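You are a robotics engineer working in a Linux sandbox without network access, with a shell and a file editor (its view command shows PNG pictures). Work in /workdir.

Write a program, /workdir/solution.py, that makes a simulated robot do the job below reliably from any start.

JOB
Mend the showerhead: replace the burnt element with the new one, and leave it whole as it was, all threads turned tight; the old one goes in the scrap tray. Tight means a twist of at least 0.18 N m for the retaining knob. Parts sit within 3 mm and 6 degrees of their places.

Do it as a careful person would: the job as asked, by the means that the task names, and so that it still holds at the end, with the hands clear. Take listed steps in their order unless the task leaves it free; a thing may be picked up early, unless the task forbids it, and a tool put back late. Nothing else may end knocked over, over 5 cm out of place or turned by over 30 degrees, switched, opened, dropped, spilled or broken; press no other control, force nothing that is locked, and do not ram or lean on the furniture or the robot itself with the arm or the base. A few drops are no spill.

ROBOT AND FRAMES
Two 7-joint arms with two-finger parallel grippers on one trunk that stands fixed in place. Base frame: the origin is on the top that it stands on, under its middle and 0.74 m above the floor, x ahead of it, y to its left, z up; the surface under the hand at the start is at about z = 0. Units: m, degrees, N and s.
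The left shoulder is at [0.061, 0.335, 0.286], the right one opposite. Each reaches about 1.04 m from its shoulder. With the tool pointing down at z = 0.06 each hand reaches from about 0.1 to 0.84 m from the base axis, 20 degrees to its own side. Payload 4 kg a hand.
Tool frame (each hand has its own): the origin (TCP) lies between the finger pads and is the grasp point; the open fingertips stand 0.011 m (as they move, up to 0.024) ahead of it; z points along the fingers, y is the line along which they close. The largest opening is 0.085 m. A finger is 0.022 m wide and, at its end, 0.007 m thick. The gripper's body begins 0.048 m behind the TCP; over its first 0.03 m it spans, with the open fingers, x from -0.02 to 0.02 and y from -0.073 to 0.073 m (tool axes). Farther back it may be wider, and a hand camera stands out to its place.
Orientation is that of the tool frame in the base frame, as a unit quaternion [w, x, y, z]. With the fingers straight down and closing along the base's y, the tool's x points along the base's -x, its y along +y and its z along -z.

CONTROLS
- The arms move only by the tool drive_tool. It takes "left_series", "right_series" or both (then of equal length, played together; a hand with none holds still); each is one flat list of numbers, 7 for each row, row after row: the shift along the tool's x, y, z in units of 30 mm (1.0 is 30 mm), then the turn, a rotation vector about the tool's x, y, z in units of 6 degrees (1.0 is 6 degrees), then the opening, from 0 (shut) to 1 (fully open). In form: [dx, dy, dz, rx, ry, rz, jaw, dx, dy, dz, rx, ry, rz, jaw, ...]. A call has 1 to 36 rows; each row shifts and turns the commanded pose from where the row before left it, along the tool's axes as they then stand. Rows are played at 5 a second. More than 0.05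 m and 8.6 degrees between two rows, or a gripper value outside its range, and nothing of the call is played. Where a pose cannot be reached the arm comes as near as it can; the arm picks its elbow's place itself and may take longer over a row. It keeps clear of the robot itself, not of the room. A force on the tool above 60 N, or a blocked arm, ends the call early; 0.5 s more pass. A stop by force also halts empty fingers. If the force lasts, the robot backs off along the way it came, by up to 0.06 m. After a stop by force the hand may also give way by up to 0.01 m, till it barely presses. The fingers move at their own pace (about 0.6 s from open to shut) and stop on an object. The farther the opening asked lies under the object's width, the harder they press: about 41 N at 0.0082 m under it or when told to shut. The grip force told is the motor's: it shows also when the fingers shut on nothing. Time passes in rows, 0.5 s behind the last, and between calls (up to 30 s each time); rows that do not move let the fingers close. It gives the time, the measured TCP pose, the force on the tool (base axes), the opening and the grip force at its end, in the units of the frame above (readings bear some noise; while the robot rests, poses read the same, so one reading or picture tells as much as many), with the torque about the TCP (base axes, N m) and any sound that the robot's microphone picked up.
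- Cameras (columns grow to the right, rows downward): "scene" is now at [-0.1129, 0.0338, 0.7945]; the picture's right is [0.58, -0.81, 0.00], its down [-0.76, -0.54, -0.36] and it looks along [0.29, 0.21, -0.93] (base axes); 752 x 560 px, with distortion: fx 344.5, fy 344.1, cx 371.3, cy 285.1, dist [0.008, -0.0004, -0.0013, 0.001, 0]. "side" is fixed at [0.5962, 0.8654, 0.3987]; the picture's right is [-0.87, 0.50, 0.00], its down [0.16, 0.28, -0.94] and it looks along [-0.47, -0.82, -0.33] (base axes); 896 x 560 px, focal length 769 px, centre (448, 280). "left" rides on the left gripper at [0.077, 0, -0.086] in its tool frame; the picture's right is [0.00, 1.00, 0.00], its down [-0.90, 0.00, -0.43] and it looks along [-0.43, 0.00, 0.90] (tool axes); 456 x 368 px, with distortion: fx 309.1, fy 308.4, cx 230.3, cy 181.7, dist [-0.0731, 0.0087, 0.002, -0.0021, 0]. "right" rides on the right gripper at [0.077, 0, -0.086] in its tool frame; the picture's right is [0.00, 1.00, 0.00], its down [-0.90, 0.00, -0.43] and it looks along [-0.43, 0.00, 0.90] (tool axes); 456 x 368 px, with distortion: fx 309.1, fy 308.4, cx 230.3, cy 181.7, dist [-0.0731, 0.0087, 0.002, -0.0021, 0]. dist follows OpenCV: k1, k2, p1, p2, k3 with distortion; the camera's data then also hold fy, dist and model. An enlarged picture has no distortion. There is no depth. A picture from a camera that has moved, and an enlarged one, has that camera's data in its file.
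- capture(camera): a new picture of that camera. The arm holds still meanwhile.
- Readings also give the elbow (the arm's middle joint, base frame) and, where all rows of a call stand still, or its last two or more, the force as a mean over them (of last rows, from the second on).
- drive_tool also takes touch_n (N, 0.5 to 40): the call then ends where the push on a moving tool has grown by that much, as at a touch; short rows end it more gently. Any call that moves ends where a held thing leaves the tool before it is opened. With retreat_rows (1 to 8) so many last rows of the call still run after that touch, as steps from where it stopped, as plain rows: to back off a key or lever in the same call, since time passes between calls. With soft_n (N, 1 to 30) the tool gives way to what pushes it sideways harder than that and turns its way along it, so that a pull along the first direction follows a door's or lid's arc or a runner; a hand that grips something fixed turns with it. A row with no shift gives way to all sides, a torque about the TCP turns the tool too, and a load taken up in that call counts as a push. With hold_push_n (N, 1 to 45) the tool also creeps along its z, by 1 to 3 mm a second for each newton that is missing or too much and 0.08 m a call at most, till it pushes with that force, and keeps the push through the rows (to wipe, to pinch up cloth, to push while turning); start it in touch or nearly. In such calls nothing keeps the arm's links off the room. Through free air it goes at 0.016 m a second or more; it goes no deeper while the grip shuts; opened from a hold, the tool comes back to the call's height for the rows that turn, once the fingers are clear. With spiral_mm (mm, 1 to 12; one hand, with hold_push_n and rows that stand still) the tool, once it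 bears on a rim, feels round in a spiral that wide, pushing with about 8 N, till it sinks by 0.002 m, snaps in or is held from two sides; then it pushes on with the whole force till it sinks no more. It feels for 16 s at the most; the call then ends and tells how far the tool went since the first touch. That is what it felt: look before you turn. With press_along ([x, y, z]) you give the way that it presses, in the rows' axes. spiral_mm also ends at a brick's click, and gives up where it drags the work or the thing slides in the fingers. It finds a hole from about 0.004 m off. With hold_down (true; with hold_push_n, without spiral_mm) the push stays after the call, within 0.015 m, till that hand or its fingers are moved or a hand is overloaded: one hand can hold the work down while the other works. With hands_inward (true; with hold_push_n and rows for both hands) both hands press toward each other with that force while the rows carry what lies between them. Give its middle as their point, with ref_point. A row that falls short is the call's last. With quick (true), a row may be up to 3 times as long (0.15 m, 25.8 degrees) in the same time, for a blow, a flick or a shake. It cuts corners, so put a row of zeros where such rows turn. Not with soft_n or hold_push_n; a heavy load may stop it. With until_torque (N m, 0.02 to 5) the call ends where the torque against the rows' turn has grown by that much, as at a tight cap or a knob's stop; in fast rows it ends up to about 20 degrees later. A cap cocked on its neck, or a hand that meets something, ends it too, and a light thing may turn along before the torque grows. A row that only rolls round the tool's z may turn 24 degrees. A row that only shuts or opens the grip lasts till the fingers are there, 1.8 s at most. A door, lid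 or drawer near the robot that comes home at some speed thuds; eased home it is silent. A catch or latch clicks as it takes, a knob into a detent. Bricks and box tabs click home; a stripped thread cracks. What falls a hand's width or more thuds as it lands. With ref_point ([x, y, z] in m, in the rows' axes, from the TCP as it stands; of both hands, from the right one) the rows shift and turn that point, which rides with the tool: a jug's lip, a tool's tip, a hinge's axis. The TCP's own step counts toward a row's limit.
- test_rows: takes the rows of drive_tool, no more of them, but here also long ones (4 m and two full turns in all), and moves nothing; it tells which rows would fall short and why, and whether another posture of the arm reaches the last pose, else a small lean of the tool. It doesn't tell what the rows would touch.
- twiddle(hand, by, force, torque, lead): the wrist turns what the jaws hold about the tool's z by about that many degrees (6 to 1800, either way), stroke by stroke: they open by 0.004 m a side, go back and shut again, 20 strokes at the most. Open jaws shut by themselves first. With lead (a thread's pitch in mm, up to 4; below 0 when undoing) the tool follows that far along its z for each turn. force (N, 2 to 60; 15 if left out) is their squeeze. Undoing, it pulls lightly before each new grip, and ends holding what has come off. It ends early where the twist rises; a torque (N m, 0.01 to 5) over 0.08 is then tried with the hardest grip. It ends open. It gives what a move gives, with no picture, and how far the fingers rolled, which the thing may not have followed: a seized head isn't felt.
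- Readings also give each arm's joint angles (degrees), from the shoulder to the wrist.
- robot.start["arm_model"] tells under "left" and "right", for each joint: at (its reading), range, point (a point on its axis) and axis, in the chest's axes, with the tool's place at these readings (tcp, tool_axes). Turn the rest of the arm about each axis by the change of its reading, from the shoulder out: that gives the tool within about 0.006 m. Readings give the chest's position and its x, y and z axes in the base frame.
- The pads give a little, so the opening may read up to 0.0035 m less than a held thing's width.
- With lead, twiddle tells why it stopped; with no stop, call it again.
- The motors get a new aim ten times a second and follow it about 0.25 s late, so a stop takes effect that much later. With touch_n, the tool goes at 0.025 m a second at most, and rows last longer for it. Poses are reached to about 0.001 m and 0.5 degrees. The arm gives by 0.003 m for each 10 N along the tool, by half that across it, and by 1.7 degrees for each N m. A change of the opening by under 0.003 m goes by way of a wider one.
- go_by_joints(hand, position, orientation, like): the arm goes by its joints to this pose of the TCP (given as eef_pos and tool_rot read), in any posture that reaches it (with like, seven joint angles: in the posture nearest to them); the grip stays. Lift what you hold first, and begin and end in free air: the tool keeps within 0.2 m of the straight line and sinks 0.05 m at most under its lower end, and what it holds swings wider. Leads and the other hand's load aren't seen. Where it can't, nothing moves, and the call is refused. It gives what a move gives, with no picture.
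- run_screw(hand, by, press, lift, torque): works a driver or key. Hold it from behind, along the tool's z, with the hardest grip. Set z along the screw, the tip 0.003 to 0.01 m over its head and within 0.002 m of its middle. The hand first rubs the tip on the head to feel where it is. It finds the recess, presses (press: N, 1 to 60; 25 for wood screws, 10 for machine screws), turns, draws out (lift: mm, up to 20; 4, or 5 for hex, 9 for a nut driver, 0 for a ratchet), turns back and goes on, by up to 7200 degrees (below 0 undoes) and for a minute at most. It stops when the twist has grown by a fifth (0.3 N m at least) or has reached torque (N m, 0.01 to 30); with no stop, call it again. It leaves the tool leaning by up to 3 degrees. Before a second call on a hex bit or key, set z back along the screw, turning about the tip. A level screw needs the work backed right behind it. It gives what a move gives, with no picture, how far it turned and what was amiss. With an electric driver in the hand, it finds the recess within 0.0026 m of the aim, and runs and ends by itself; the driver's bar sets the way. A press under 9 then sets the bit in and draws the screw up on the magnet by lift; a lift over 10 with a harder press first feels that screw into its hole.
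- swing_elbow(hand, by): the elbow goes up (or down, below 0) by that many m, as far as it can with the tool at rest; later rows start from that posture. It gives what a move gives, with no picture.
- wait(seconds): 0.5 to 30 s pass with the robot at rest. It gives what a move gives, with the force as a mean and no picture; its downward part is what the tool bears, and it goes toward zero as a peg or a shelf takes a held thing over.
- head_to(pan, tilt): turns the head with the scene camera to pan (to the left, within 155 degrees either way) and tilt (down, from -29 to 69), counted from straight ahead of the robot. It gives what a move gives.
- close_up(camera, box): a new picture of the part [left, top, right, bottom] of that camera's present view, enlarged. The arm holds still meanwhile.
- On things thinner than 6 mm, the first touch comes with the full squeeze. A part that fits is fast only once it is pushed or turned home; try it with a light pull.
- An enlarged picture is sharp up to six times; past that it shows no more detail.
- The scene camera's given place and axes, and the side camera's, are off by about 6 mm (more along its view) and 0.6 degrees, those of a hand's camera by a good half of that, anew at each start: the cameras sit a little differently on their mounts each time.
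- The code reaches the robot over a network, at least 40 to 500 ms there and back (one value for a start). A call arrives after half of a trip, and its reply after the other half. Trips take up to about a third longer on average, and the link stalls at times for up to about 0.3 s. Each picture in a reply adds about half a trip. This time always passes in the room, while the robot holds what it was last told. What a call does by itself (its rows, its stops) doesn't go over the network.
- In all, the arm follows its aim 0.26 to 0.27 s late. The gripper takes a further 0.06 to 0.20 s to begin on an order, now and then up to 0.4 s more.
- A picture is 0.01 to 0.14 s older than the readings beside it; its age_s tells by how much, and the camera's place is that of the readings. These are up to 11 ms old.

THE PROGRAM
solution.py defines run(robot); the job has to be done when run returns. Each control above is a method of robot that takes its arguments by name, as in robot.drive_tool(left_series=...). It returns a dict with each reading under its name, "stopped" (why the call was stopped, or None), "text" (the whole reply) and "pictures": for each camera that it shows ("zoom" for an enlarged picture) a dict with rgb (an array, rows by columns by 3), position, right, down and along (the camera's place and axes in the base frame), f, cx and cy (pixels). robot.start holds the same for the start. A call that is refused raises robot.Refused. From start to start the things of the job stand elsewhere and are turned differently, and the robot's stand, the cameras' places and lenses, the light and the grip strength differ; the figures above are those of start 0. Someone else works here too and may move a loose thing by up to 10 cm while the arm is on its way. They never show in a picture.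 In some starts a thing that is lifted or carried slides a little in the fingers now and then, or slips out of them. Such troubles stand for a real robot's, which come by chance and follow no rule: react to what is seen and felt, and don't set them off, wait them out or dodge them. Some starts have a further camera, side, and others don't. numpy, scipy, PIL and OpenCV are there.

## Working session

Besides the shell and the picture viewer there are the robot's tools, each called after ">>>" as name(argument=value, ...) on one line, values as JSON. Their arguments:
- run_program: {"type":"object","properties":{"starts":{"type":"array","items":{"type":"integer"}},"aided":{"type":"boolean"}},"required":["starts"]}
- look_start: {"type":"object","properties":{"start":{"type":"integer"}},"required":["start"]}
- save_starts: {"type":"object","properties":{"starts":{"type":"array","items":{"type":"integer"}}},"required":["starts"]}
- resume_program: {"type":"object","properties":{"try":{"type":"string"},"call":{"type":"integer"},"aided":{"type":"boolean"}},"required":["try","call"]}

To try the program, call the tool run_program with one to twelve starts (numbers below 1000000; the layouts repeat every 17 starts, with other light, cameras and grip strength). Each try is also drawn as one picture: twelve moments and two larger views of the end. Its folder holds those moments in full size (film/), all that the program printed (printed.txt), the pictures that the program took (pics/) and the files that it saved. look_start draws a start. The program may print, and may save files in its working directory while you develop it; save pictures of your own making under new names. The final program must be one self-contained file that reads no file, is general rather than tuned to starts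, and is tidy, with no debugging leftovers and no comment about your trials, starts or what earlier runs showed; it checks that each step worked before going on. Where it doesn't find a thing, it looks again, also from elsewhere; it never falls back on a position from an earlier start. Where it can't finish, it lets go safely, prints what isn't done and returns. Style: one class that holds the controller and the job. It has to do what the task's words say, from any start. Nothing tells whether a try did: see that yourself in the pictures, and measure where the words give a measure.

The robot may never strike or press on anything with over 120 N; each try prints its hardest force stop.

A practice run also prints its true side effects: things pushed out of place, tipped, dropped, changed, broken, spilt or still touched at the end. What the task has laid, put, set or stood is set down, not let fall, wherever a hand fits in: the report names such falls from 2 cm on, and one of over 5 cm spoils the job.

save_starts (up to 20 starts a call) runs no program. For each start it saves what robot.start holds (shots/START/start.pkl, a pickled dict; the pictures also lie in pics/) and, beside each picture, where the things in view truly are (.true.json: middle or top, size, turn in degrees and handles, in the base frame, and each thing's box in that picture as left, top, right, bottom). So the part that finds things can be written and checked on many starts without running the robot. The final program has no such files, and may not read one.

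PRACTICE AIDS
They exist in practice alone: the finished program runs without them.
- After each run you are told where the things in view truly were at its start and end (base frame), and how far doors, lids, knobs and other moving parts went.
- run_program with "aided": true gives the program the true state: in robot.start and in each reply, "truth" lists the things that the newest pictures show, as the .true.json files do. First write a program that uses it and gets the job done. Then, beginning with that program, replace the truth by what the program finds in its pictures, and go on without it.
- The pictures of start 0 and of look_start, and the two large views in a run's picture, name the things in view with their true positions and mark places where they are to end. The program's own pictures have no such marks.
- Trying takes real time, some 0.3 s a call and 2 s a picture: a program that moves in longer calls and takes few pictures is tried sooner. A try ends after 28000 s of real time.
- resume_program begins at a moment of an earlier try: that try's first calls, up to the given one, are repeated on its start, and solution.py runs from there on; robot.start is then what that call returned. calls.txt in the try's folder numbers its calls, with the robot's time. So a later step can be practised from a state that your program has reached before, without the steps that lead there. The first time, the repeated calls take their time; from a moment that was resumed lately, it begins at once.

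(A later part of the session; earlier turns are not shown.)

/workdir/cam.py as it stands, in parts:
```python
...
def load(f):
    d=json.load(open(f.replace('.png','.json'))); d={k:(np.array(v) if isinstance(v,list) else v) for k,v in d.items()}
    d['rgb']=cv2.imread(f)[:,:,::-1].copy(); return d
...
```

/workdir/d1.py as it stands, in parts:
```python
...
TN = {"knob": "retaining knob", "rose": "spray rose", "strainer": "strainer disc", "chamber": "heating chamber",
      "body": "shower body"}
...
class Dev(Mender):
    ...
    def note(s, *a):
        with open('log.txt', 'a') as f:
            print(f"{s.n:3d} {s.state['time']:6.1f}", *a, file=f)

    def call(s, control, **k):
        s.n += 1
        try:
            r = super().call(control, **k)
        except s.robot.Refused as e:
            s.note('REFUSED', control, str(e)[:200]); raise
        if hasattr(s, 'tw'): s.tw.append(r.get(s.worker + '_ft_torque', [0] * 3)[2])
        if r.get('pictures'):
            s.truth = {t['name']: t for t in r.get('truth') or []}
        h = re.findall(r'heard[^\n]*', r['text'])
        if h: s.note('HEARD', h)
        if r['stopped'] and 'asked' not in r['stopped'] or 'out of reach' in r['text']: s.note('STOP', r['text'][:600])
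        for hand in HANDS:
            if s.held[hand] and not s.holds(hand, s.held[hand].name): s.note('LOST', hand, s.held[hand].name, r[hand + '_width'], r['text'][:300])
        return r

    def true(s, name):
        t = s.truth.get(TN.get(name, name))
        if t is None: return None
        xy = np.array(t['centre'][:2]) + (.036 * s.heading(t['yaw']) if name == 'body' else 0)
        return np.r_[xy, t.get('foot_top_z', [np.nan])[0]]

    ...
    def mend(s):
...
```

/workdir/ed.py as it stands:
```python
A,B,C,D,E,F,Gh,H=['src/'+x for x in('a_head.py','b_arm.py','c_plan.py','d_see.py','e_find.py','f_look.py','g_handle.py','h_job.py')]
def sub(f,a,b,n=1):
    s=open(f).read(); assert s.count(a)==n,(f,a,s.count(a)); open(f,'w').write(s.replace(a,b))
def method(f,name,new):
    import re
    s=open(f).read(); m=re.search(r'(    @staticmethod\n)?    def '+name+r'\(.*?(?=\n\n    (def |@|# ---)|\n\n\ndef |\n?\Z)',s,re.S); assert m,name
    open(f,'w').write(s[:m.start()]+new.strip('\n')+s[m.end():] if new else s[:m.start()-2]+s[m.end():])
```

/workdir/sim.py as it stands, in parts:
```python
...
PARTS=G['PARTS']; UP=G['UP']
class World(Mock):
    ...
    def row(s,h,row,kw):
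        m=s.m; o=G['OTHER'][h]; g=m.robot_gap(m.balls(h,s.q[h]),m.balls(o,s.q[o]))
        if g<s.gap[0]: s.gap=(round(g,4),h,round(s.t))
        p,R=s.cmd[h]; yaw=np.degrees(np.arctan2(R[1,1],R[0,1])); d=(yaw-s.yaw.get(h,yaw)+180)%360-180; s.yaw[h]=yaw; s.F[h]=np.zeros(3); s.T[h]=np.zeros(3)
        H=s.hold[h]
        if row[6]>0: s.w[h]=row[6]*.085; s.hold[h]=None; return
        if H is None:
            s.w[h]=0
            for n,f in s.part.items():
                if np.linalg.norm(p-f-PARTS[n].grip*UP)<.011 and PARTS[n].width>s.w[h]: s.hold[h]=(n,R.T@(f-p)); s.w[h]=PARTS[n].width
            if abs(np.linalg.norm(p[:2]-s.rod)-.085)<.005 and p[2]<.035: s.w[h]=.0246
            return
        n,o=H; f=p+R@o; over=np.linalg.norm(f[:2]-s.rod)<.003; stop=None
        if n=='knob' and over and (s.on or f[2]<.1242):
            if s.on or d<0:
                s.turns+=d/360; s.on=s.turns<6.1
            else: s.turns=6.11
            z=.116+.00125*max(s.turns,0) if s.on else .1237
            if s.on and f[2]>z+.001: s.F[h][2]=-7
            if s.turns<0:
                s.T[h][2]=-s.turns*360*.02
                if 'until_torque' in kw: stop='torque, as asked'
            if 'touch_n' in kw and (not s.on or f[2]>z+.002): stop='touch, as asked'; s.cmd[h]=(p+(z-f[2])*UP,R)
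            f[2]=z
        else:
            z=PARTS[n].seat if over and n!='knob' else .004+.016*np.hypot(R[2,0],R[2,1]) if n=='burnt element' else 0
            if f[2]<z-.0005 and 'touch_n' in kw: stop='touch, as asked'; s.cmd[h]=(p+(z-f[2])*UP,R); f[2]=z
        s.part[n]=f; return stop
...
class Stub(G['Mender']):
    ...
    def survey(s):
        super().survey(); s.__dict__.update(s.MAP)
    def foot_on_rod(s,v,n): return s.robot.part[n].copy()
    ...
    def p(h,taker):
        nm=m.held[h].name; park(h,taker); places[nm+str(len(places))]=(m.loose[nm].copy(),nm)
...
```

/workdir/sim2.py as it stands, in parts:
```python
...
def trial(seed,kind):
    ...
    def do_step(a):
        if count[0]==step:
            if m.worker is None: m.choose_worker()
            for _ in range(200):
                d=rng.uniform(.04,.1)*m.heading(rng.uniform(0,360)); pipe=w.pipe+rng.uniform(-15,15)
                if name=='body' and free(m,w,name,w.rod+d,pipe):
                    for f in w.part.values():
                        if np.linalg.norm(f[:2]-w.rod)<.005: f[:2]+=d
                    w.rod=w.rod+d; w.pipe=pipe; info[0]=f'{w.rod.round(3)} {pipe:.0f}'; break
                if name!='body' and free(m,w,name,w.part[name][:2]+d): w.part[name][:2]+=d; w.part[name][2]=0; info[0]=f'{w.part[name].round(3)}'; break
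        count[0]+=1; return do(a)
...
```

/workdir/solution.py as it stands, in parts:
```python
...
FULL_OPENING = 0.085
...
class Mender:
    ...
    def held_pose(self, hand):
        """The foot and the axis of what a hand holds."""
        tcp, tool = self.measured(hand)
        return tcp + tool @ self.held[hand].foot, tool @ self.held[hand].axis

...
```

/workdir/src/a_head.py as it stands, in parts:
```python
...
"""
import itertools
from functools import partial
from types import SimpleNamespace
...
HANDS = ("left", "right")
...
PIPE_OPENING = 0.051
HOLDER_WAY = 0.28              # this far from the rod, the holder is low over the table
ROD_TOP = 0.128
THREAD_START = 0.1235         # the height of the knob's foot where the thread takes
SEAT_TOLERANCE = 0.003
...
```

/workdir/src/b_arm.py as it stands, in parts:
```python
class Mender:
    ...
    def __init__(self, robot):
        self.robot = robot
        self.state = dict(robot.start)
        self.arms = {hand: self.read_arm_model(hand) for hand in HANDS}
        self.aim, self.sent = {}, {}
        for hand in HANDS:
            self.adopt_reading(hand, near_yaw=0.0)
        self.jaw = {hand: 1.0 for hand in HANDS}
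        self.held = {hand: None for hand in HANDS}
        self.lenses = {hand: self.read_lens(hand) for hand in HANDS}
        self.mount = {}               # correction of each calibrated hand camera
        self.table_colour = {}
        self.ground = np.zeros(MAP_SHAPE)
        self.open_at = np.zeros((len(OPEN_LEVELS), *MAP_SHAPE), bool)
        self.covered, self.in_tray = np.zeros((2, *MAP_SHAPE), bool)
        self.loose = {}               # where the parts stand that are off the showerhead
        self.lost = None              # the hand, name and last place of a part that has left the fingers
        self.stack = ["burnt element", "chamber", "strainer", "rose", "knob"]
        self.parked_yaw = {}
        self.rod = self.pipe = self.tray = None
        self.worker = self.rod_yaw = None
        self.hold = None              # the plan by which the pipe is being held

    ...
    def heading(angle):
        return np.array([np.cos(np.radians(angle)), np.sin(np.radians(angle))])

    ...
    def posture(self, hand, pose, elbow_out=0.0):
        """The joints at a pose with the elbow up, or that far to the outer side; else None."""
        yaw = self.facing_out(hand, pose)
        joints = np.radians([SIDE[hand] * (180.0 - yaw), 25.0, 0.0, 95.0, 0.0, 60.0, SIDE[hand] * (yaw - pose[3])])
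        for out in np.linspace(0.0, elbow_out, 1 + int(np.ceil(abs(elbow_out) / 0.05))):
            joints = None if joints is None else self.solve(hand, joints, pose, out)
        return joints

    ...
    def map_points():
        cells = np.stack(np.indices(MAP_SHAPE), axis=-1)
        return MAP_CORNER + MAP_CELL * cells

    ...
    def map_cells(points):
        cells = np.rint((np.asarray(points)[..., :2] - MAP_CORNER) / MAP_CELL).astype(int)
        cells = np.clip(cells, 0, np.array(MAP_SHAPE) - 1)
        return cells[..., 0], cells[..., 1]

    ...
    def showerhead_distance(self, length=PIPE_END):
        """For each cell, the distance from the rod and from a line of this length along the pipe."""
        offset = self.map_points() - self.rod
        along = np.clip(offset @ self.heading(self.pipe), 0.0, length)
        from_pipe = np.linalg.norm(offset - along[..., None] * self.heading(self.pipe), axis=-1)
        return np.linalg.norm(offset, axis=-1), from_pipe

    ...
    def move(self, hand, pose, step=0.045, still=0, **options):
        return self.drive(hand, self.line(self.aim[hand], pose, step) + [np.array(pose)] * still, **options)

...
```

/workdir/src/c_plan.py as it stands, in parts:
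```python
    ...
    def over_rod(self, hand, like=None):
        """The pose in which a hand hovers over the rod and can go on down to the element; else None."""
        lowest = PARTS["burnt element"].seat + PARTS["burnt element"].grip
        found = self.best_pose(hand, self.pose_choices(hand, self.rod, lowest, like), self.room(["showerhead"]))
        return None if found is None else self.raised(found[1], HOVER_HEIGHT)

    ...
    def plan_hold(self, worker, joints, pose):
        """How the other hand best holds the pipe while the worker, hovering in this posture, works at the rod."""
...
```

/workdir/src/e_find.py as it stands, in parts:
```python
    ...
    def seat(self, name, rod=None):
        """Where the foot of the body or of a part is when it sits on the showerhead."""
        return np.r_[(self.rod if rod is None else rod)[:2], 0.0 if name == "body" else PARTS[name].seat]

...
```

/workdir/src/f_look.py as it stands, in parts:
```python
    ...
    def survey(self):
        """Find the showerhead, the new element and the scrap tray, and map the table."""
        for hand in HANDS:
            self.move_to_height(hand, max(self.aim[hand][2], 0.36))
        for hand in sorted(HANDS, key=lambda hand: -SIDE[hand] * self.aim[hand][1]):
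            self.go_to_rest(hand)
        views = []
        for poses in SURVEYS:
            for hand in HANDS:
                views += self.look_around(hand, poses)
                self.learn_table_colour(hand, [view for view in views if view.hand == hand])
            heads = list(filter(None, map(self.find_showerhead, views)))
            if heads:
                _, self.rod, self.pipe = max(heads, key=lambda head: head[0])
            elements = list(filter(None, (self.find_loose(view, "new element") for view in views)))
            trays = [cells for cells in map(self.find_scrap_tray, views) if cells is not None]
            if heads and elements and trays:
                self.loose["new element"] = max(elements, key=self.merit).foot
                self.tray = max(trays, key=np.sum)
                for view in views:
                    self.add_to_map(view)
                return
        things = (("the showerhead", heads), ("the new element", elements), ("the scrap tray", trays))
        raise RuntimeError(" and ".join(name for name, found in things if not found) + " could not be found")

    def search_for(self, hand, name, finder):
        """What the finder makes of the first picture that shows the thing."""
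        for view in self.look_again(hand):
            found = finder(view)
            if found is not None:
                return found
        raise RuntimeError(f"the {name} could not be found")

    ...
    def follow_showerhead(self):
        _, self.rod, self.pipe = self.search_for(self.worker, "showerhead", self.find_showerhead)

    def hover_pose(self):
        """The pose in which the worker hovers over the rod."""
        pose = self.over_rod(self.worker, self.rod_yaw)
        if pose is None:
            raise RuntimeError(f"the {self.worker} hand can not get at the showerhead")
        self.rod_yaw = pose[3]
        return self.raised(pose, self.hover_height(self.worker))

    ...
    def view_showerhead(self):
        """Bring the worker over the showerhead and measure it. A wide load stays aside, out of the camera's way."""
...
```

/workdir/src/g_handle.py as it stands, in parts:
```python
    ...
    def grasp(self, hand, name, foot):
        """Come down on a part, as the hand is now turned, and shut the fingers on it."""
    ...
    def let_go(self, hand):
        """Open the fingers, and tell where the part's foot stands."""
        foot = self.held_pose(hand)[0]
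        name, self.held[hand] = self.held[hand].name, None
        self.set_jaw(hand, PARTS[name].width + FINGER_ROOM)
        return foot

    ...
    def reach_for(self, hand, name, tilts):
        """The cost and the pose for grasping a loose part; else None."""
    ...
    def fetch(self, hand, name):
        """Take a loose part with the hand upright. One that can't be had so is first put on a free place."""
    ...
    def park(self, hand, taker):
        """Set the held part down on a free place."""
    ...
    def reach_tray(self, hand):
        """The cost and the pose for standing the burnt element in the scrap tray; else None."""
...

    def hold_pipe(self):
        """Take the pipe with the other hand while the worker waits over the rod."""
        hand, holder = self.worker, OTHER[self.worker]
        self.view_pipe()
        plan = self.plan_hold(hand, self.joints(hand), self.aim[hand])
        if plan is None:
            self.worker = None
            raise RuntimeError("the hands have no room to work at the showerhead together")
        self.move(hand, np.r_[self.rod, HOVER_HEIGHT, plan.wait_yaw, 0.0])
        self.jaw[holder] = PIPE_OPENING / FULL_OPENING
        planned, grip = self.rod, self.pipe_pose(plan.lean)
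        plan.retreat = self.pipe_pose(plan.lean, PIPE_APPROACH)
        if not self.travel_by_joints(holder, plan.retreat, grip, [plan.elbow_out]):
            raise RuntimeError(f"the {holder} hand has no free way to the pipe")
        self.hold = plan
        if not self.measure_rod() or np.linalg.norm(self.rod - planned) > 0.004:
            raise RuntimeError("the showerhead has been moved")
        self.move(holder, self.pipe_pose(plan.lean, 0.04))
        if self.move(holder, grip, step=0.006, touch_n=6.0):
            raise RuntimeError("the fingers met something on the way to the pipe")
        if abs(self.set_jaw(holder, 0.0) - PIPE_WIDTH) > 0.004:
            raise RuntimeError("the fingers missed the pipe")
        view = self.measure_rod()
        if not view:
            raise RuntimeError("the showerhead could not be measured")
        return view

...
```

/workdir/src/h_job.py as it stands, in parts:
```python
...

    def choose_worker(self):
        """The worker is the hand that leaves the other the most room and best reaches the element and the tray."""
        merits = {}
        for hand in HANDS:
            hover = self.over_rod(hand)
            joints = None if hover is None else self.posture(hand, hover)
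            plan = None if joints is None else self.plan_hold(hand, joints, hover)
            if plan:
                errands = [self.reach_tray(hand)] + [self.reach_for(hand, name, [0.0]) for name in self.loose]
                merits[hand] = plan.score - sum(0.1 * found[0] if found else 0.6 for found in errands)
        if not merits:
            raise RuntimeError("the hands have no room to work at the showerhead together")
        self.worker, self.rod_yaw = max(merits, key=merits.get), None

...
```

```bash
cd /workdir && cat > p5.py <<'EOF'
from ed import *
sub(A,'import itertools\n','import copy\nimport itertools\n')
sub(A,'''HOLDER_WAY = 0.28              # this far from the rod, the holder is low over the table
''','''HOLDER_WAY = 0.28             # this far from the rod, the holder is low over the table
MOST_SHIFT = 0.036            # how far the showerhead may be slid from where it was found, to make room
''')
sub(A,'''        self.rod = self.pipe = self.tray = None
''','''        self.rod = self.pipe = self.tray = None
        self.found_at = None          # where the rod was before the hands came near it
''')
sub(F,'''                _, self.rod, self.pipe = max(heads, key=lambda head: head[0])
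''','''                _, self.rod, self.pipe = max(heads, key=lambda head: head[0])
                self.found_at = self.rod
''')
sub(F,'''        _, self.rod, self.pipe = self.search_for(self.worker, "showerhead", self.find_showerhead)
''','''        _, self.rod, self.pipe = self.search_for(self.worker, "showerhead", self.find_showerhead)
        self.found_at = self.rod
''')
sub(F,'''        if pose is None:
            raise RuntimeError(f"the {self.worker} hand can not get at the showerhead")
''','''        if pose is None:
            hand, self.worker = self.worker, None
            raise RuntimeError(f"the {hand} hand can not get at the showerhead")
''')
open(C,'a').write('''
    def hold_merit(self, worker):
        """How well the hands could work together with this one at the rod; minus infinity if not at all."""
        hover = self.over_rod(worker)
        joints = None if hover is None else self.posture(worker, hover)
        plan = None if joints is None else self.plan_hold(worker, joints, hover)
        return plan.score if plan else -np.inf

    def room_merit(self, rod, loose):
        """The same for the better worker, if the rod and the loose parts stood at these places."""
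        imagined = copy.copy(self)
        imagined.rod, imagined.loose = rod, loose
        return max(map(imagined.hold_merit, HANDS))
''')
sub(Gh,'''        if plan is None:
            self.worker = None
''','''        if plan is None:
            self.make_room()
            self.worker = None
''')
sub(Gh,'''    def hold_pipe(self):''','''    def shift_showerhead(self):
        """Slide the showerhead by its top part to the place nearby where the hands have the most room."""
        hand, name = self.worker, self.stack[-1]
        from_rod, from_pipe = self.showerhead_distance()
        outline, room = self.map_points()[(from_rod < 0.055) | (from_pipe < 0.015)], self.room(["showerhead"])[0]
        goals = [self.found_at + MOST_SHIFT * self.heading(angle) for angle in range(0, 360, 30)]
        merits = [self.room_merit(goal, {}) if room[self.map_cells(outline + goal - self.rod)].min() > 0.005 else -np.inf
                  for goal in goals]
        if max(merits) > -np.inf:
            self.view_showerhead()
            self.grasp(hand, name, self.seat(name))
            self.move(hand, self.aim[hand] + np.r_[goals[np.argmax(merits)] - self.rod, 0.0, 0.0, 0.0], step=0.004, touch_n=15.0)
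            self.rod = self.let_go(hand)[:2]

    def make_room(self):
        """Clear the loose parts from the holder's way; if they are not what hinders, shift the showerhead."""
        hand, from_way = self.worker, self.showerhead_distance(HOLDER_WAY)[1]
        if self.room_merit(self.rod, self.loose) > -np.inf:
            return
        if self.held[hand]:
            self.park(hand, taker=hand)
        if self.room_merit(self.rod, {}) == -np.inf:
            return self.shift_showerhead()
        for name in sorted(self.loose, key=lambda name: from_way[self.map_cells(self.loose[name])] - PARTS[name].radius):
            if name != "burnt element" and self.room_merit(self.rod, self.loose) == -np.inf:
                self.fetch(hand, name)
                self.park(hand, taker=hand)

    def hold_pipe(self):''')
method(H,'choose_worker','''
    def choose_worker(self):
        """The worker is the hand that leaves the other the most room and best reaches the parts and the tray."""
        merits = {}
        for hand in HANDS:
            if self.over_rod(hand) is not None:
                errands = [self.reach_tray(hand)] + [self.reach_for(hand, name, [0.0]) for name in self.loose]
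                merits[hand] = max(self.hold_merit(hand), -10.0) - sum(0.1 * found[0] if found else 0.6 for found in errands)
        if not merits:
            raise RuntimeError("neither hand can get at the showerhead")
        self.worker, self.rod_yaw = max(merits, key=merits.get), None
''')
# mock: dragging, pipe only on its line
sub('sim.py',"if abs(np.linalg.norm(p[:2]-s.rod)-.085)<.005 and p[2]<.035: s.w[h]=.0246","if np.linalg.norm(p[:2]-s.rod-.085*m.heading(s.pipe))<.008 and p[2]<.035: s.w[h]=.0246")
sub('sim.py',"        n,o=H; f=p+R@o; over=","""        n,o=H; f=p+R@o
        if kw.get('touch_n')==15:
            d_=f[:2]-s.part[n][:2]
            for g_ in s.part.values():
                if np.linalg.norm(g_[:2]-s.rod)<.004: g_[:2]+=d_
            s.rod=s.rod+d_; return
        over=""")
sub('sim.py',"super().survey(); s.__dict__.update(s.MAP)","super().survey(); s.__dict__.update(s.MAP); s.found_at=s.rod")
EOF
python p5.py; cat s2.txt; export OMP_NUM_THREADS=1; pkill -f sim2.py; (timeout 400 python sim2.py part 106 > s2.txt 2>&1 &) ;  timeout 400 python sim2.py body 1 6 8 19 23 27; cat s2.txt
```

```text
100 map 35 knob step 10 [ 0.277 -0.151  0.   ] right 437 0.0259 FAIL Trouble: the fingers missed the knob. Not done: screw the knob tight.
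101 map 24 knob step 10 [ 0.343 -0.29   0.   ] right 544 0.0376 OK 
102 map 27 new element step 6 [0.14  0.227 0.   ] right 549 0.0328 OK 
103 map 30 chamber step 7 [0.237 0.064 0.   ] right 551 0.0241 OK 
104 map 33 knob step 10 [0.312 0.115 0.   ] right 552 0.0054 OK 
105 map 23 rose step 9 [ 0.372 -0.054  0.   ] left 565 0.02 OK 
106 map 30 knob step 10 [0.32  0.025 0.   ] right 549 0.0241 OK 
107 map 19 rose step 9 [ 0.4   -0.117  0.   ] right 539 0.0313 OK 
108 map 17 knob step 10 [0.308 0.323 0.   ] right 681 0.0025 OK 
109 map 30 strainer step 8 [0.343 0.198 0.   ] right 549 0.0241 OK 
110 map 31 knob step 10 [ 0.244 -0.128  0.   ] right 560 0.0273 OK 
111 map 28 new element step 6 [0.108 0.079 0.   ] right 555 0.023 OK 
1 map 28 body step 5 [ 0.134 -0.144] 5 right 265 0.0272 FAIL Trouble: the right hand can not get at the showerhead. Not done: move the burnt element to the scrap tray
6 map 27 body step 5 [ 0.148 -0.023] 18 None 260 0.0384 FAIL Trouble: the hands have no room to work at the showerhead together. Not done: move the burnt element to the scrap tray
8 map 34 body step 3 [0.178 0.231] -48 None 303 0.0017 FAIL Trouble: the hands have no room to work at the showerhead together. Not done: move the burnt element to the scrap tray
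19 map 31 body step 4 [ 0.184 -0.007] -27 right 446 0.0274 FAIL Trouble: the fingers missed the knob. Not done: screw the knob tight.
23 map 17 body step 6 [0.175 0.251] -58 right 405 0.0025 FAIL Trouble: the right hand can not get at the showerhead. Not done: put on the new element; put on the chamb
27 map 17 body step 6 [0.163 0.235] -51 None 508 0.0025 FAIL Trouble: the hands have no room to work at the showerhead together. Not done: screw the knob tight.
106 map 30 knob step 10 [0.32  0.025 0.   ] right 549 0.0241 OK Traceback (most recent call last):
  File "/workdir/p5.py", line 7, in <module>
    sub(A,'''        self.rod = self.pipe = self.tray = None
    ~~~^^^^^^^^^^^^^^^^^^^^^^^^^^^^^^^^^^^^^^^^^^^^^^^^^^^^^
    ''','''        self.rod = self.pipe = self.tray = None
    ^^^^^^^^^^^^^^^^^^^^^^^^^^^^^^^^^^^^^^^^^^^^^^^^^^^^^^
            self.found_at = None          # where the rod was before the hands came near it
            ^^^^^^^^^^^^^^^^^^^^^^^^^^^^^^^^^^^^^^^^^^^^^^^^^^^^^^^^^^^^^^^^^^^^^^^^^^^^^^^
    ''')
    ^^^^
  File "/workdir/ed.py", line 3, in sub
    s=open(f).read(); assert s.count(a)==n,(f,a,s.count(a)); open(f,'w').write(s.replace(a,b))
                             ^^^^^^^^^^^^^
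AssertionError: ('src/a_head.py', '        self.rod = self.pipe = self.tray = None\n', 0)
```

```bash
cd /workdir && python - <<'EOF'
s=open('p5.py').read()
i=s.index("sub(A,'import itertools"); j=s.index("sub(A,'''        self.rod = self.pipe")
s=s[:i]+"sub(B"+s[j+5:]
open('p5.py','w').write(s)
EOF
python p5.py && export OMP_NUM_THREADS=1 && (timeout 400 python sim2.py body 19 23 27 > s2.txt 2>&1 &) ;  timeout 400 python sim2.py body 1 6 8; sleep 15; cat s2.txt
```

```text
1 map 28 body step 5 [ 0.134 -0.144] 5 left 564 0.0186 OK Trouble: the right hand can not get at the showerhead. 
6 map 27 body step 5 [ 0.148 -0.023] 18 right 570 0.0274 OK Trouble: the hands have no room to work at the showerhead together. 
8 map 34 body step 3 [0.178 0.231] -48 right 671 0.0017 OK Trouble: the hands have no room to work at the showerhead together. 
19 map 31 body step 4 [ 0.184 -0.007] -27 right 564 0.0272 OK 
23 map 17 body step 6 [0.175 0.251] -58 None 624 0.0025 FAIL Trouble: the hands have no room to work at the showerhead together. Trouble: the right hand can not get at the showerhead. Not done: screw the knob tight.
```

```bash
cd /workdir && cat s2.txt | tail -1; sed -i "s/if hasattr(s, 'tw'): s.tw/if hasattr(s, 'tw') and s.worker: s.tw/" d1.py && cat > d2.py <<'EOF'


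# ---------------------------------------------------------------- forced drops (practice only)
DROP_P = 0.6
TRIES = 3


class Dropper(Dev):
    due = None
    rng = None

    def arm_drop(s, name, span):
        if s.rng is None: s.rng = np.random.default_rng(int(abs(s.robot.start['left_eef_pos'][0] * s.robot.start['right_eef_pos'][1]) * 1e7) + int(s.robot.start['pictures']['left']['f'] * 100)); s.done = set()
        key = (name, s.step); s.due = None
        if key not in s.done:
            s.done.add(key)
            if s.rng.random() < DROP_P: s.due = s.state['time'] + s.rng.uniform(*span)

    def grasp(s, hand, name, foot):
        super().grasp(hand, name, foot); s.due = None
        if name != 'knob' or name not in s.stack: s.arm_drop(name, (1.5, 9.))

    def lift_knob(s):
        r = super().lift_knob()
        if r: s.arm_drop('knob', (0., 12.))
        return r

    def let_go(s, hand):
        s.due = None; return super().let_go(hand)

    def call(s, control, **k):
        hand = next((h for h in HANDS if h + '_series' in k and s.held[h]), None)
        if control != 'drive_tool' or s.due is None or hand is None: return super().call(control, **k)
        rows = np.reshape(k[hand + '_series'], (-1, 7)); i = max(int((s.due - s.state['time']) / .2), 0)
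        if i >= len(rows): return super().call(control, **k)
        name = s.held[hand].name; s.due = None
        rows = rows[:min(i + 3, 36)].copy(); rows[i:, 6] = (PARTS[name].width + .008) / FULL_OPENING
        held, s.held[hand] = s.held[hand], None
        super().call(control, **{**k, hand + '_series': rows.ravel().tolist()})
        r = super().call('drive_tool', **{hand + '_series': [0.] * 14}); s.held[hand] = held
        foot = s.held_pose(hand)[0]; s.held[hand] = None
        super().call('wait', seconds=1.5); T = {}
        for cam in ('scene', hand): super().call('capture', camera=cam); T.update(s.truth)
        s.held[hand] = held; t = T.get(TN.get(name, name))
        s.note('DROP', name, 'step', s.step, 'from', foot * 1000, 'rod', s.rod * 1000, t and {k: v for k, v in t.items() if k not in ('name', 'box', 'handles')})
        r = dict(r, stopped='the held thing left the tool'); s.state.update(r); return r


def run(robot):
    s = Dropper(robot)
    try:
        s.mend()
    except Exception:
        s.note('CRASH', traceback.format_exc()); print('CRASH', traceback.format_exc()[-300:])
EOF
cat src/*.py d1.py d2.py > solution.py; python -c "import solution"; python - <<'EOF'
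import json
t=json.load(open('/workdir/shots/3/pics/000_scene.true.json')); t=t if isinstance(t,list) else list(t.values())[0]
print([x for x in t if 'element' in x['name'] or 'knob' in x['name']])
EOF
export OMP_NUM_THREADS=1; nohup python sim2.py body $(seq 31 110) > s1.txt 2>&1 &
nohup python sim2.py part $(seq 112 190) > s2.txt 2>&1 &
```

```text
27 map 17 body step 6 [0.163 0.235] -51 right 701 0.0025 OK Trouble: the hands have no room to work at the showerhead together. 
Traceback (most recent call last):
  File "<stdin>", line 3, in <module>
TypeError: 'float' object is not iterable
```

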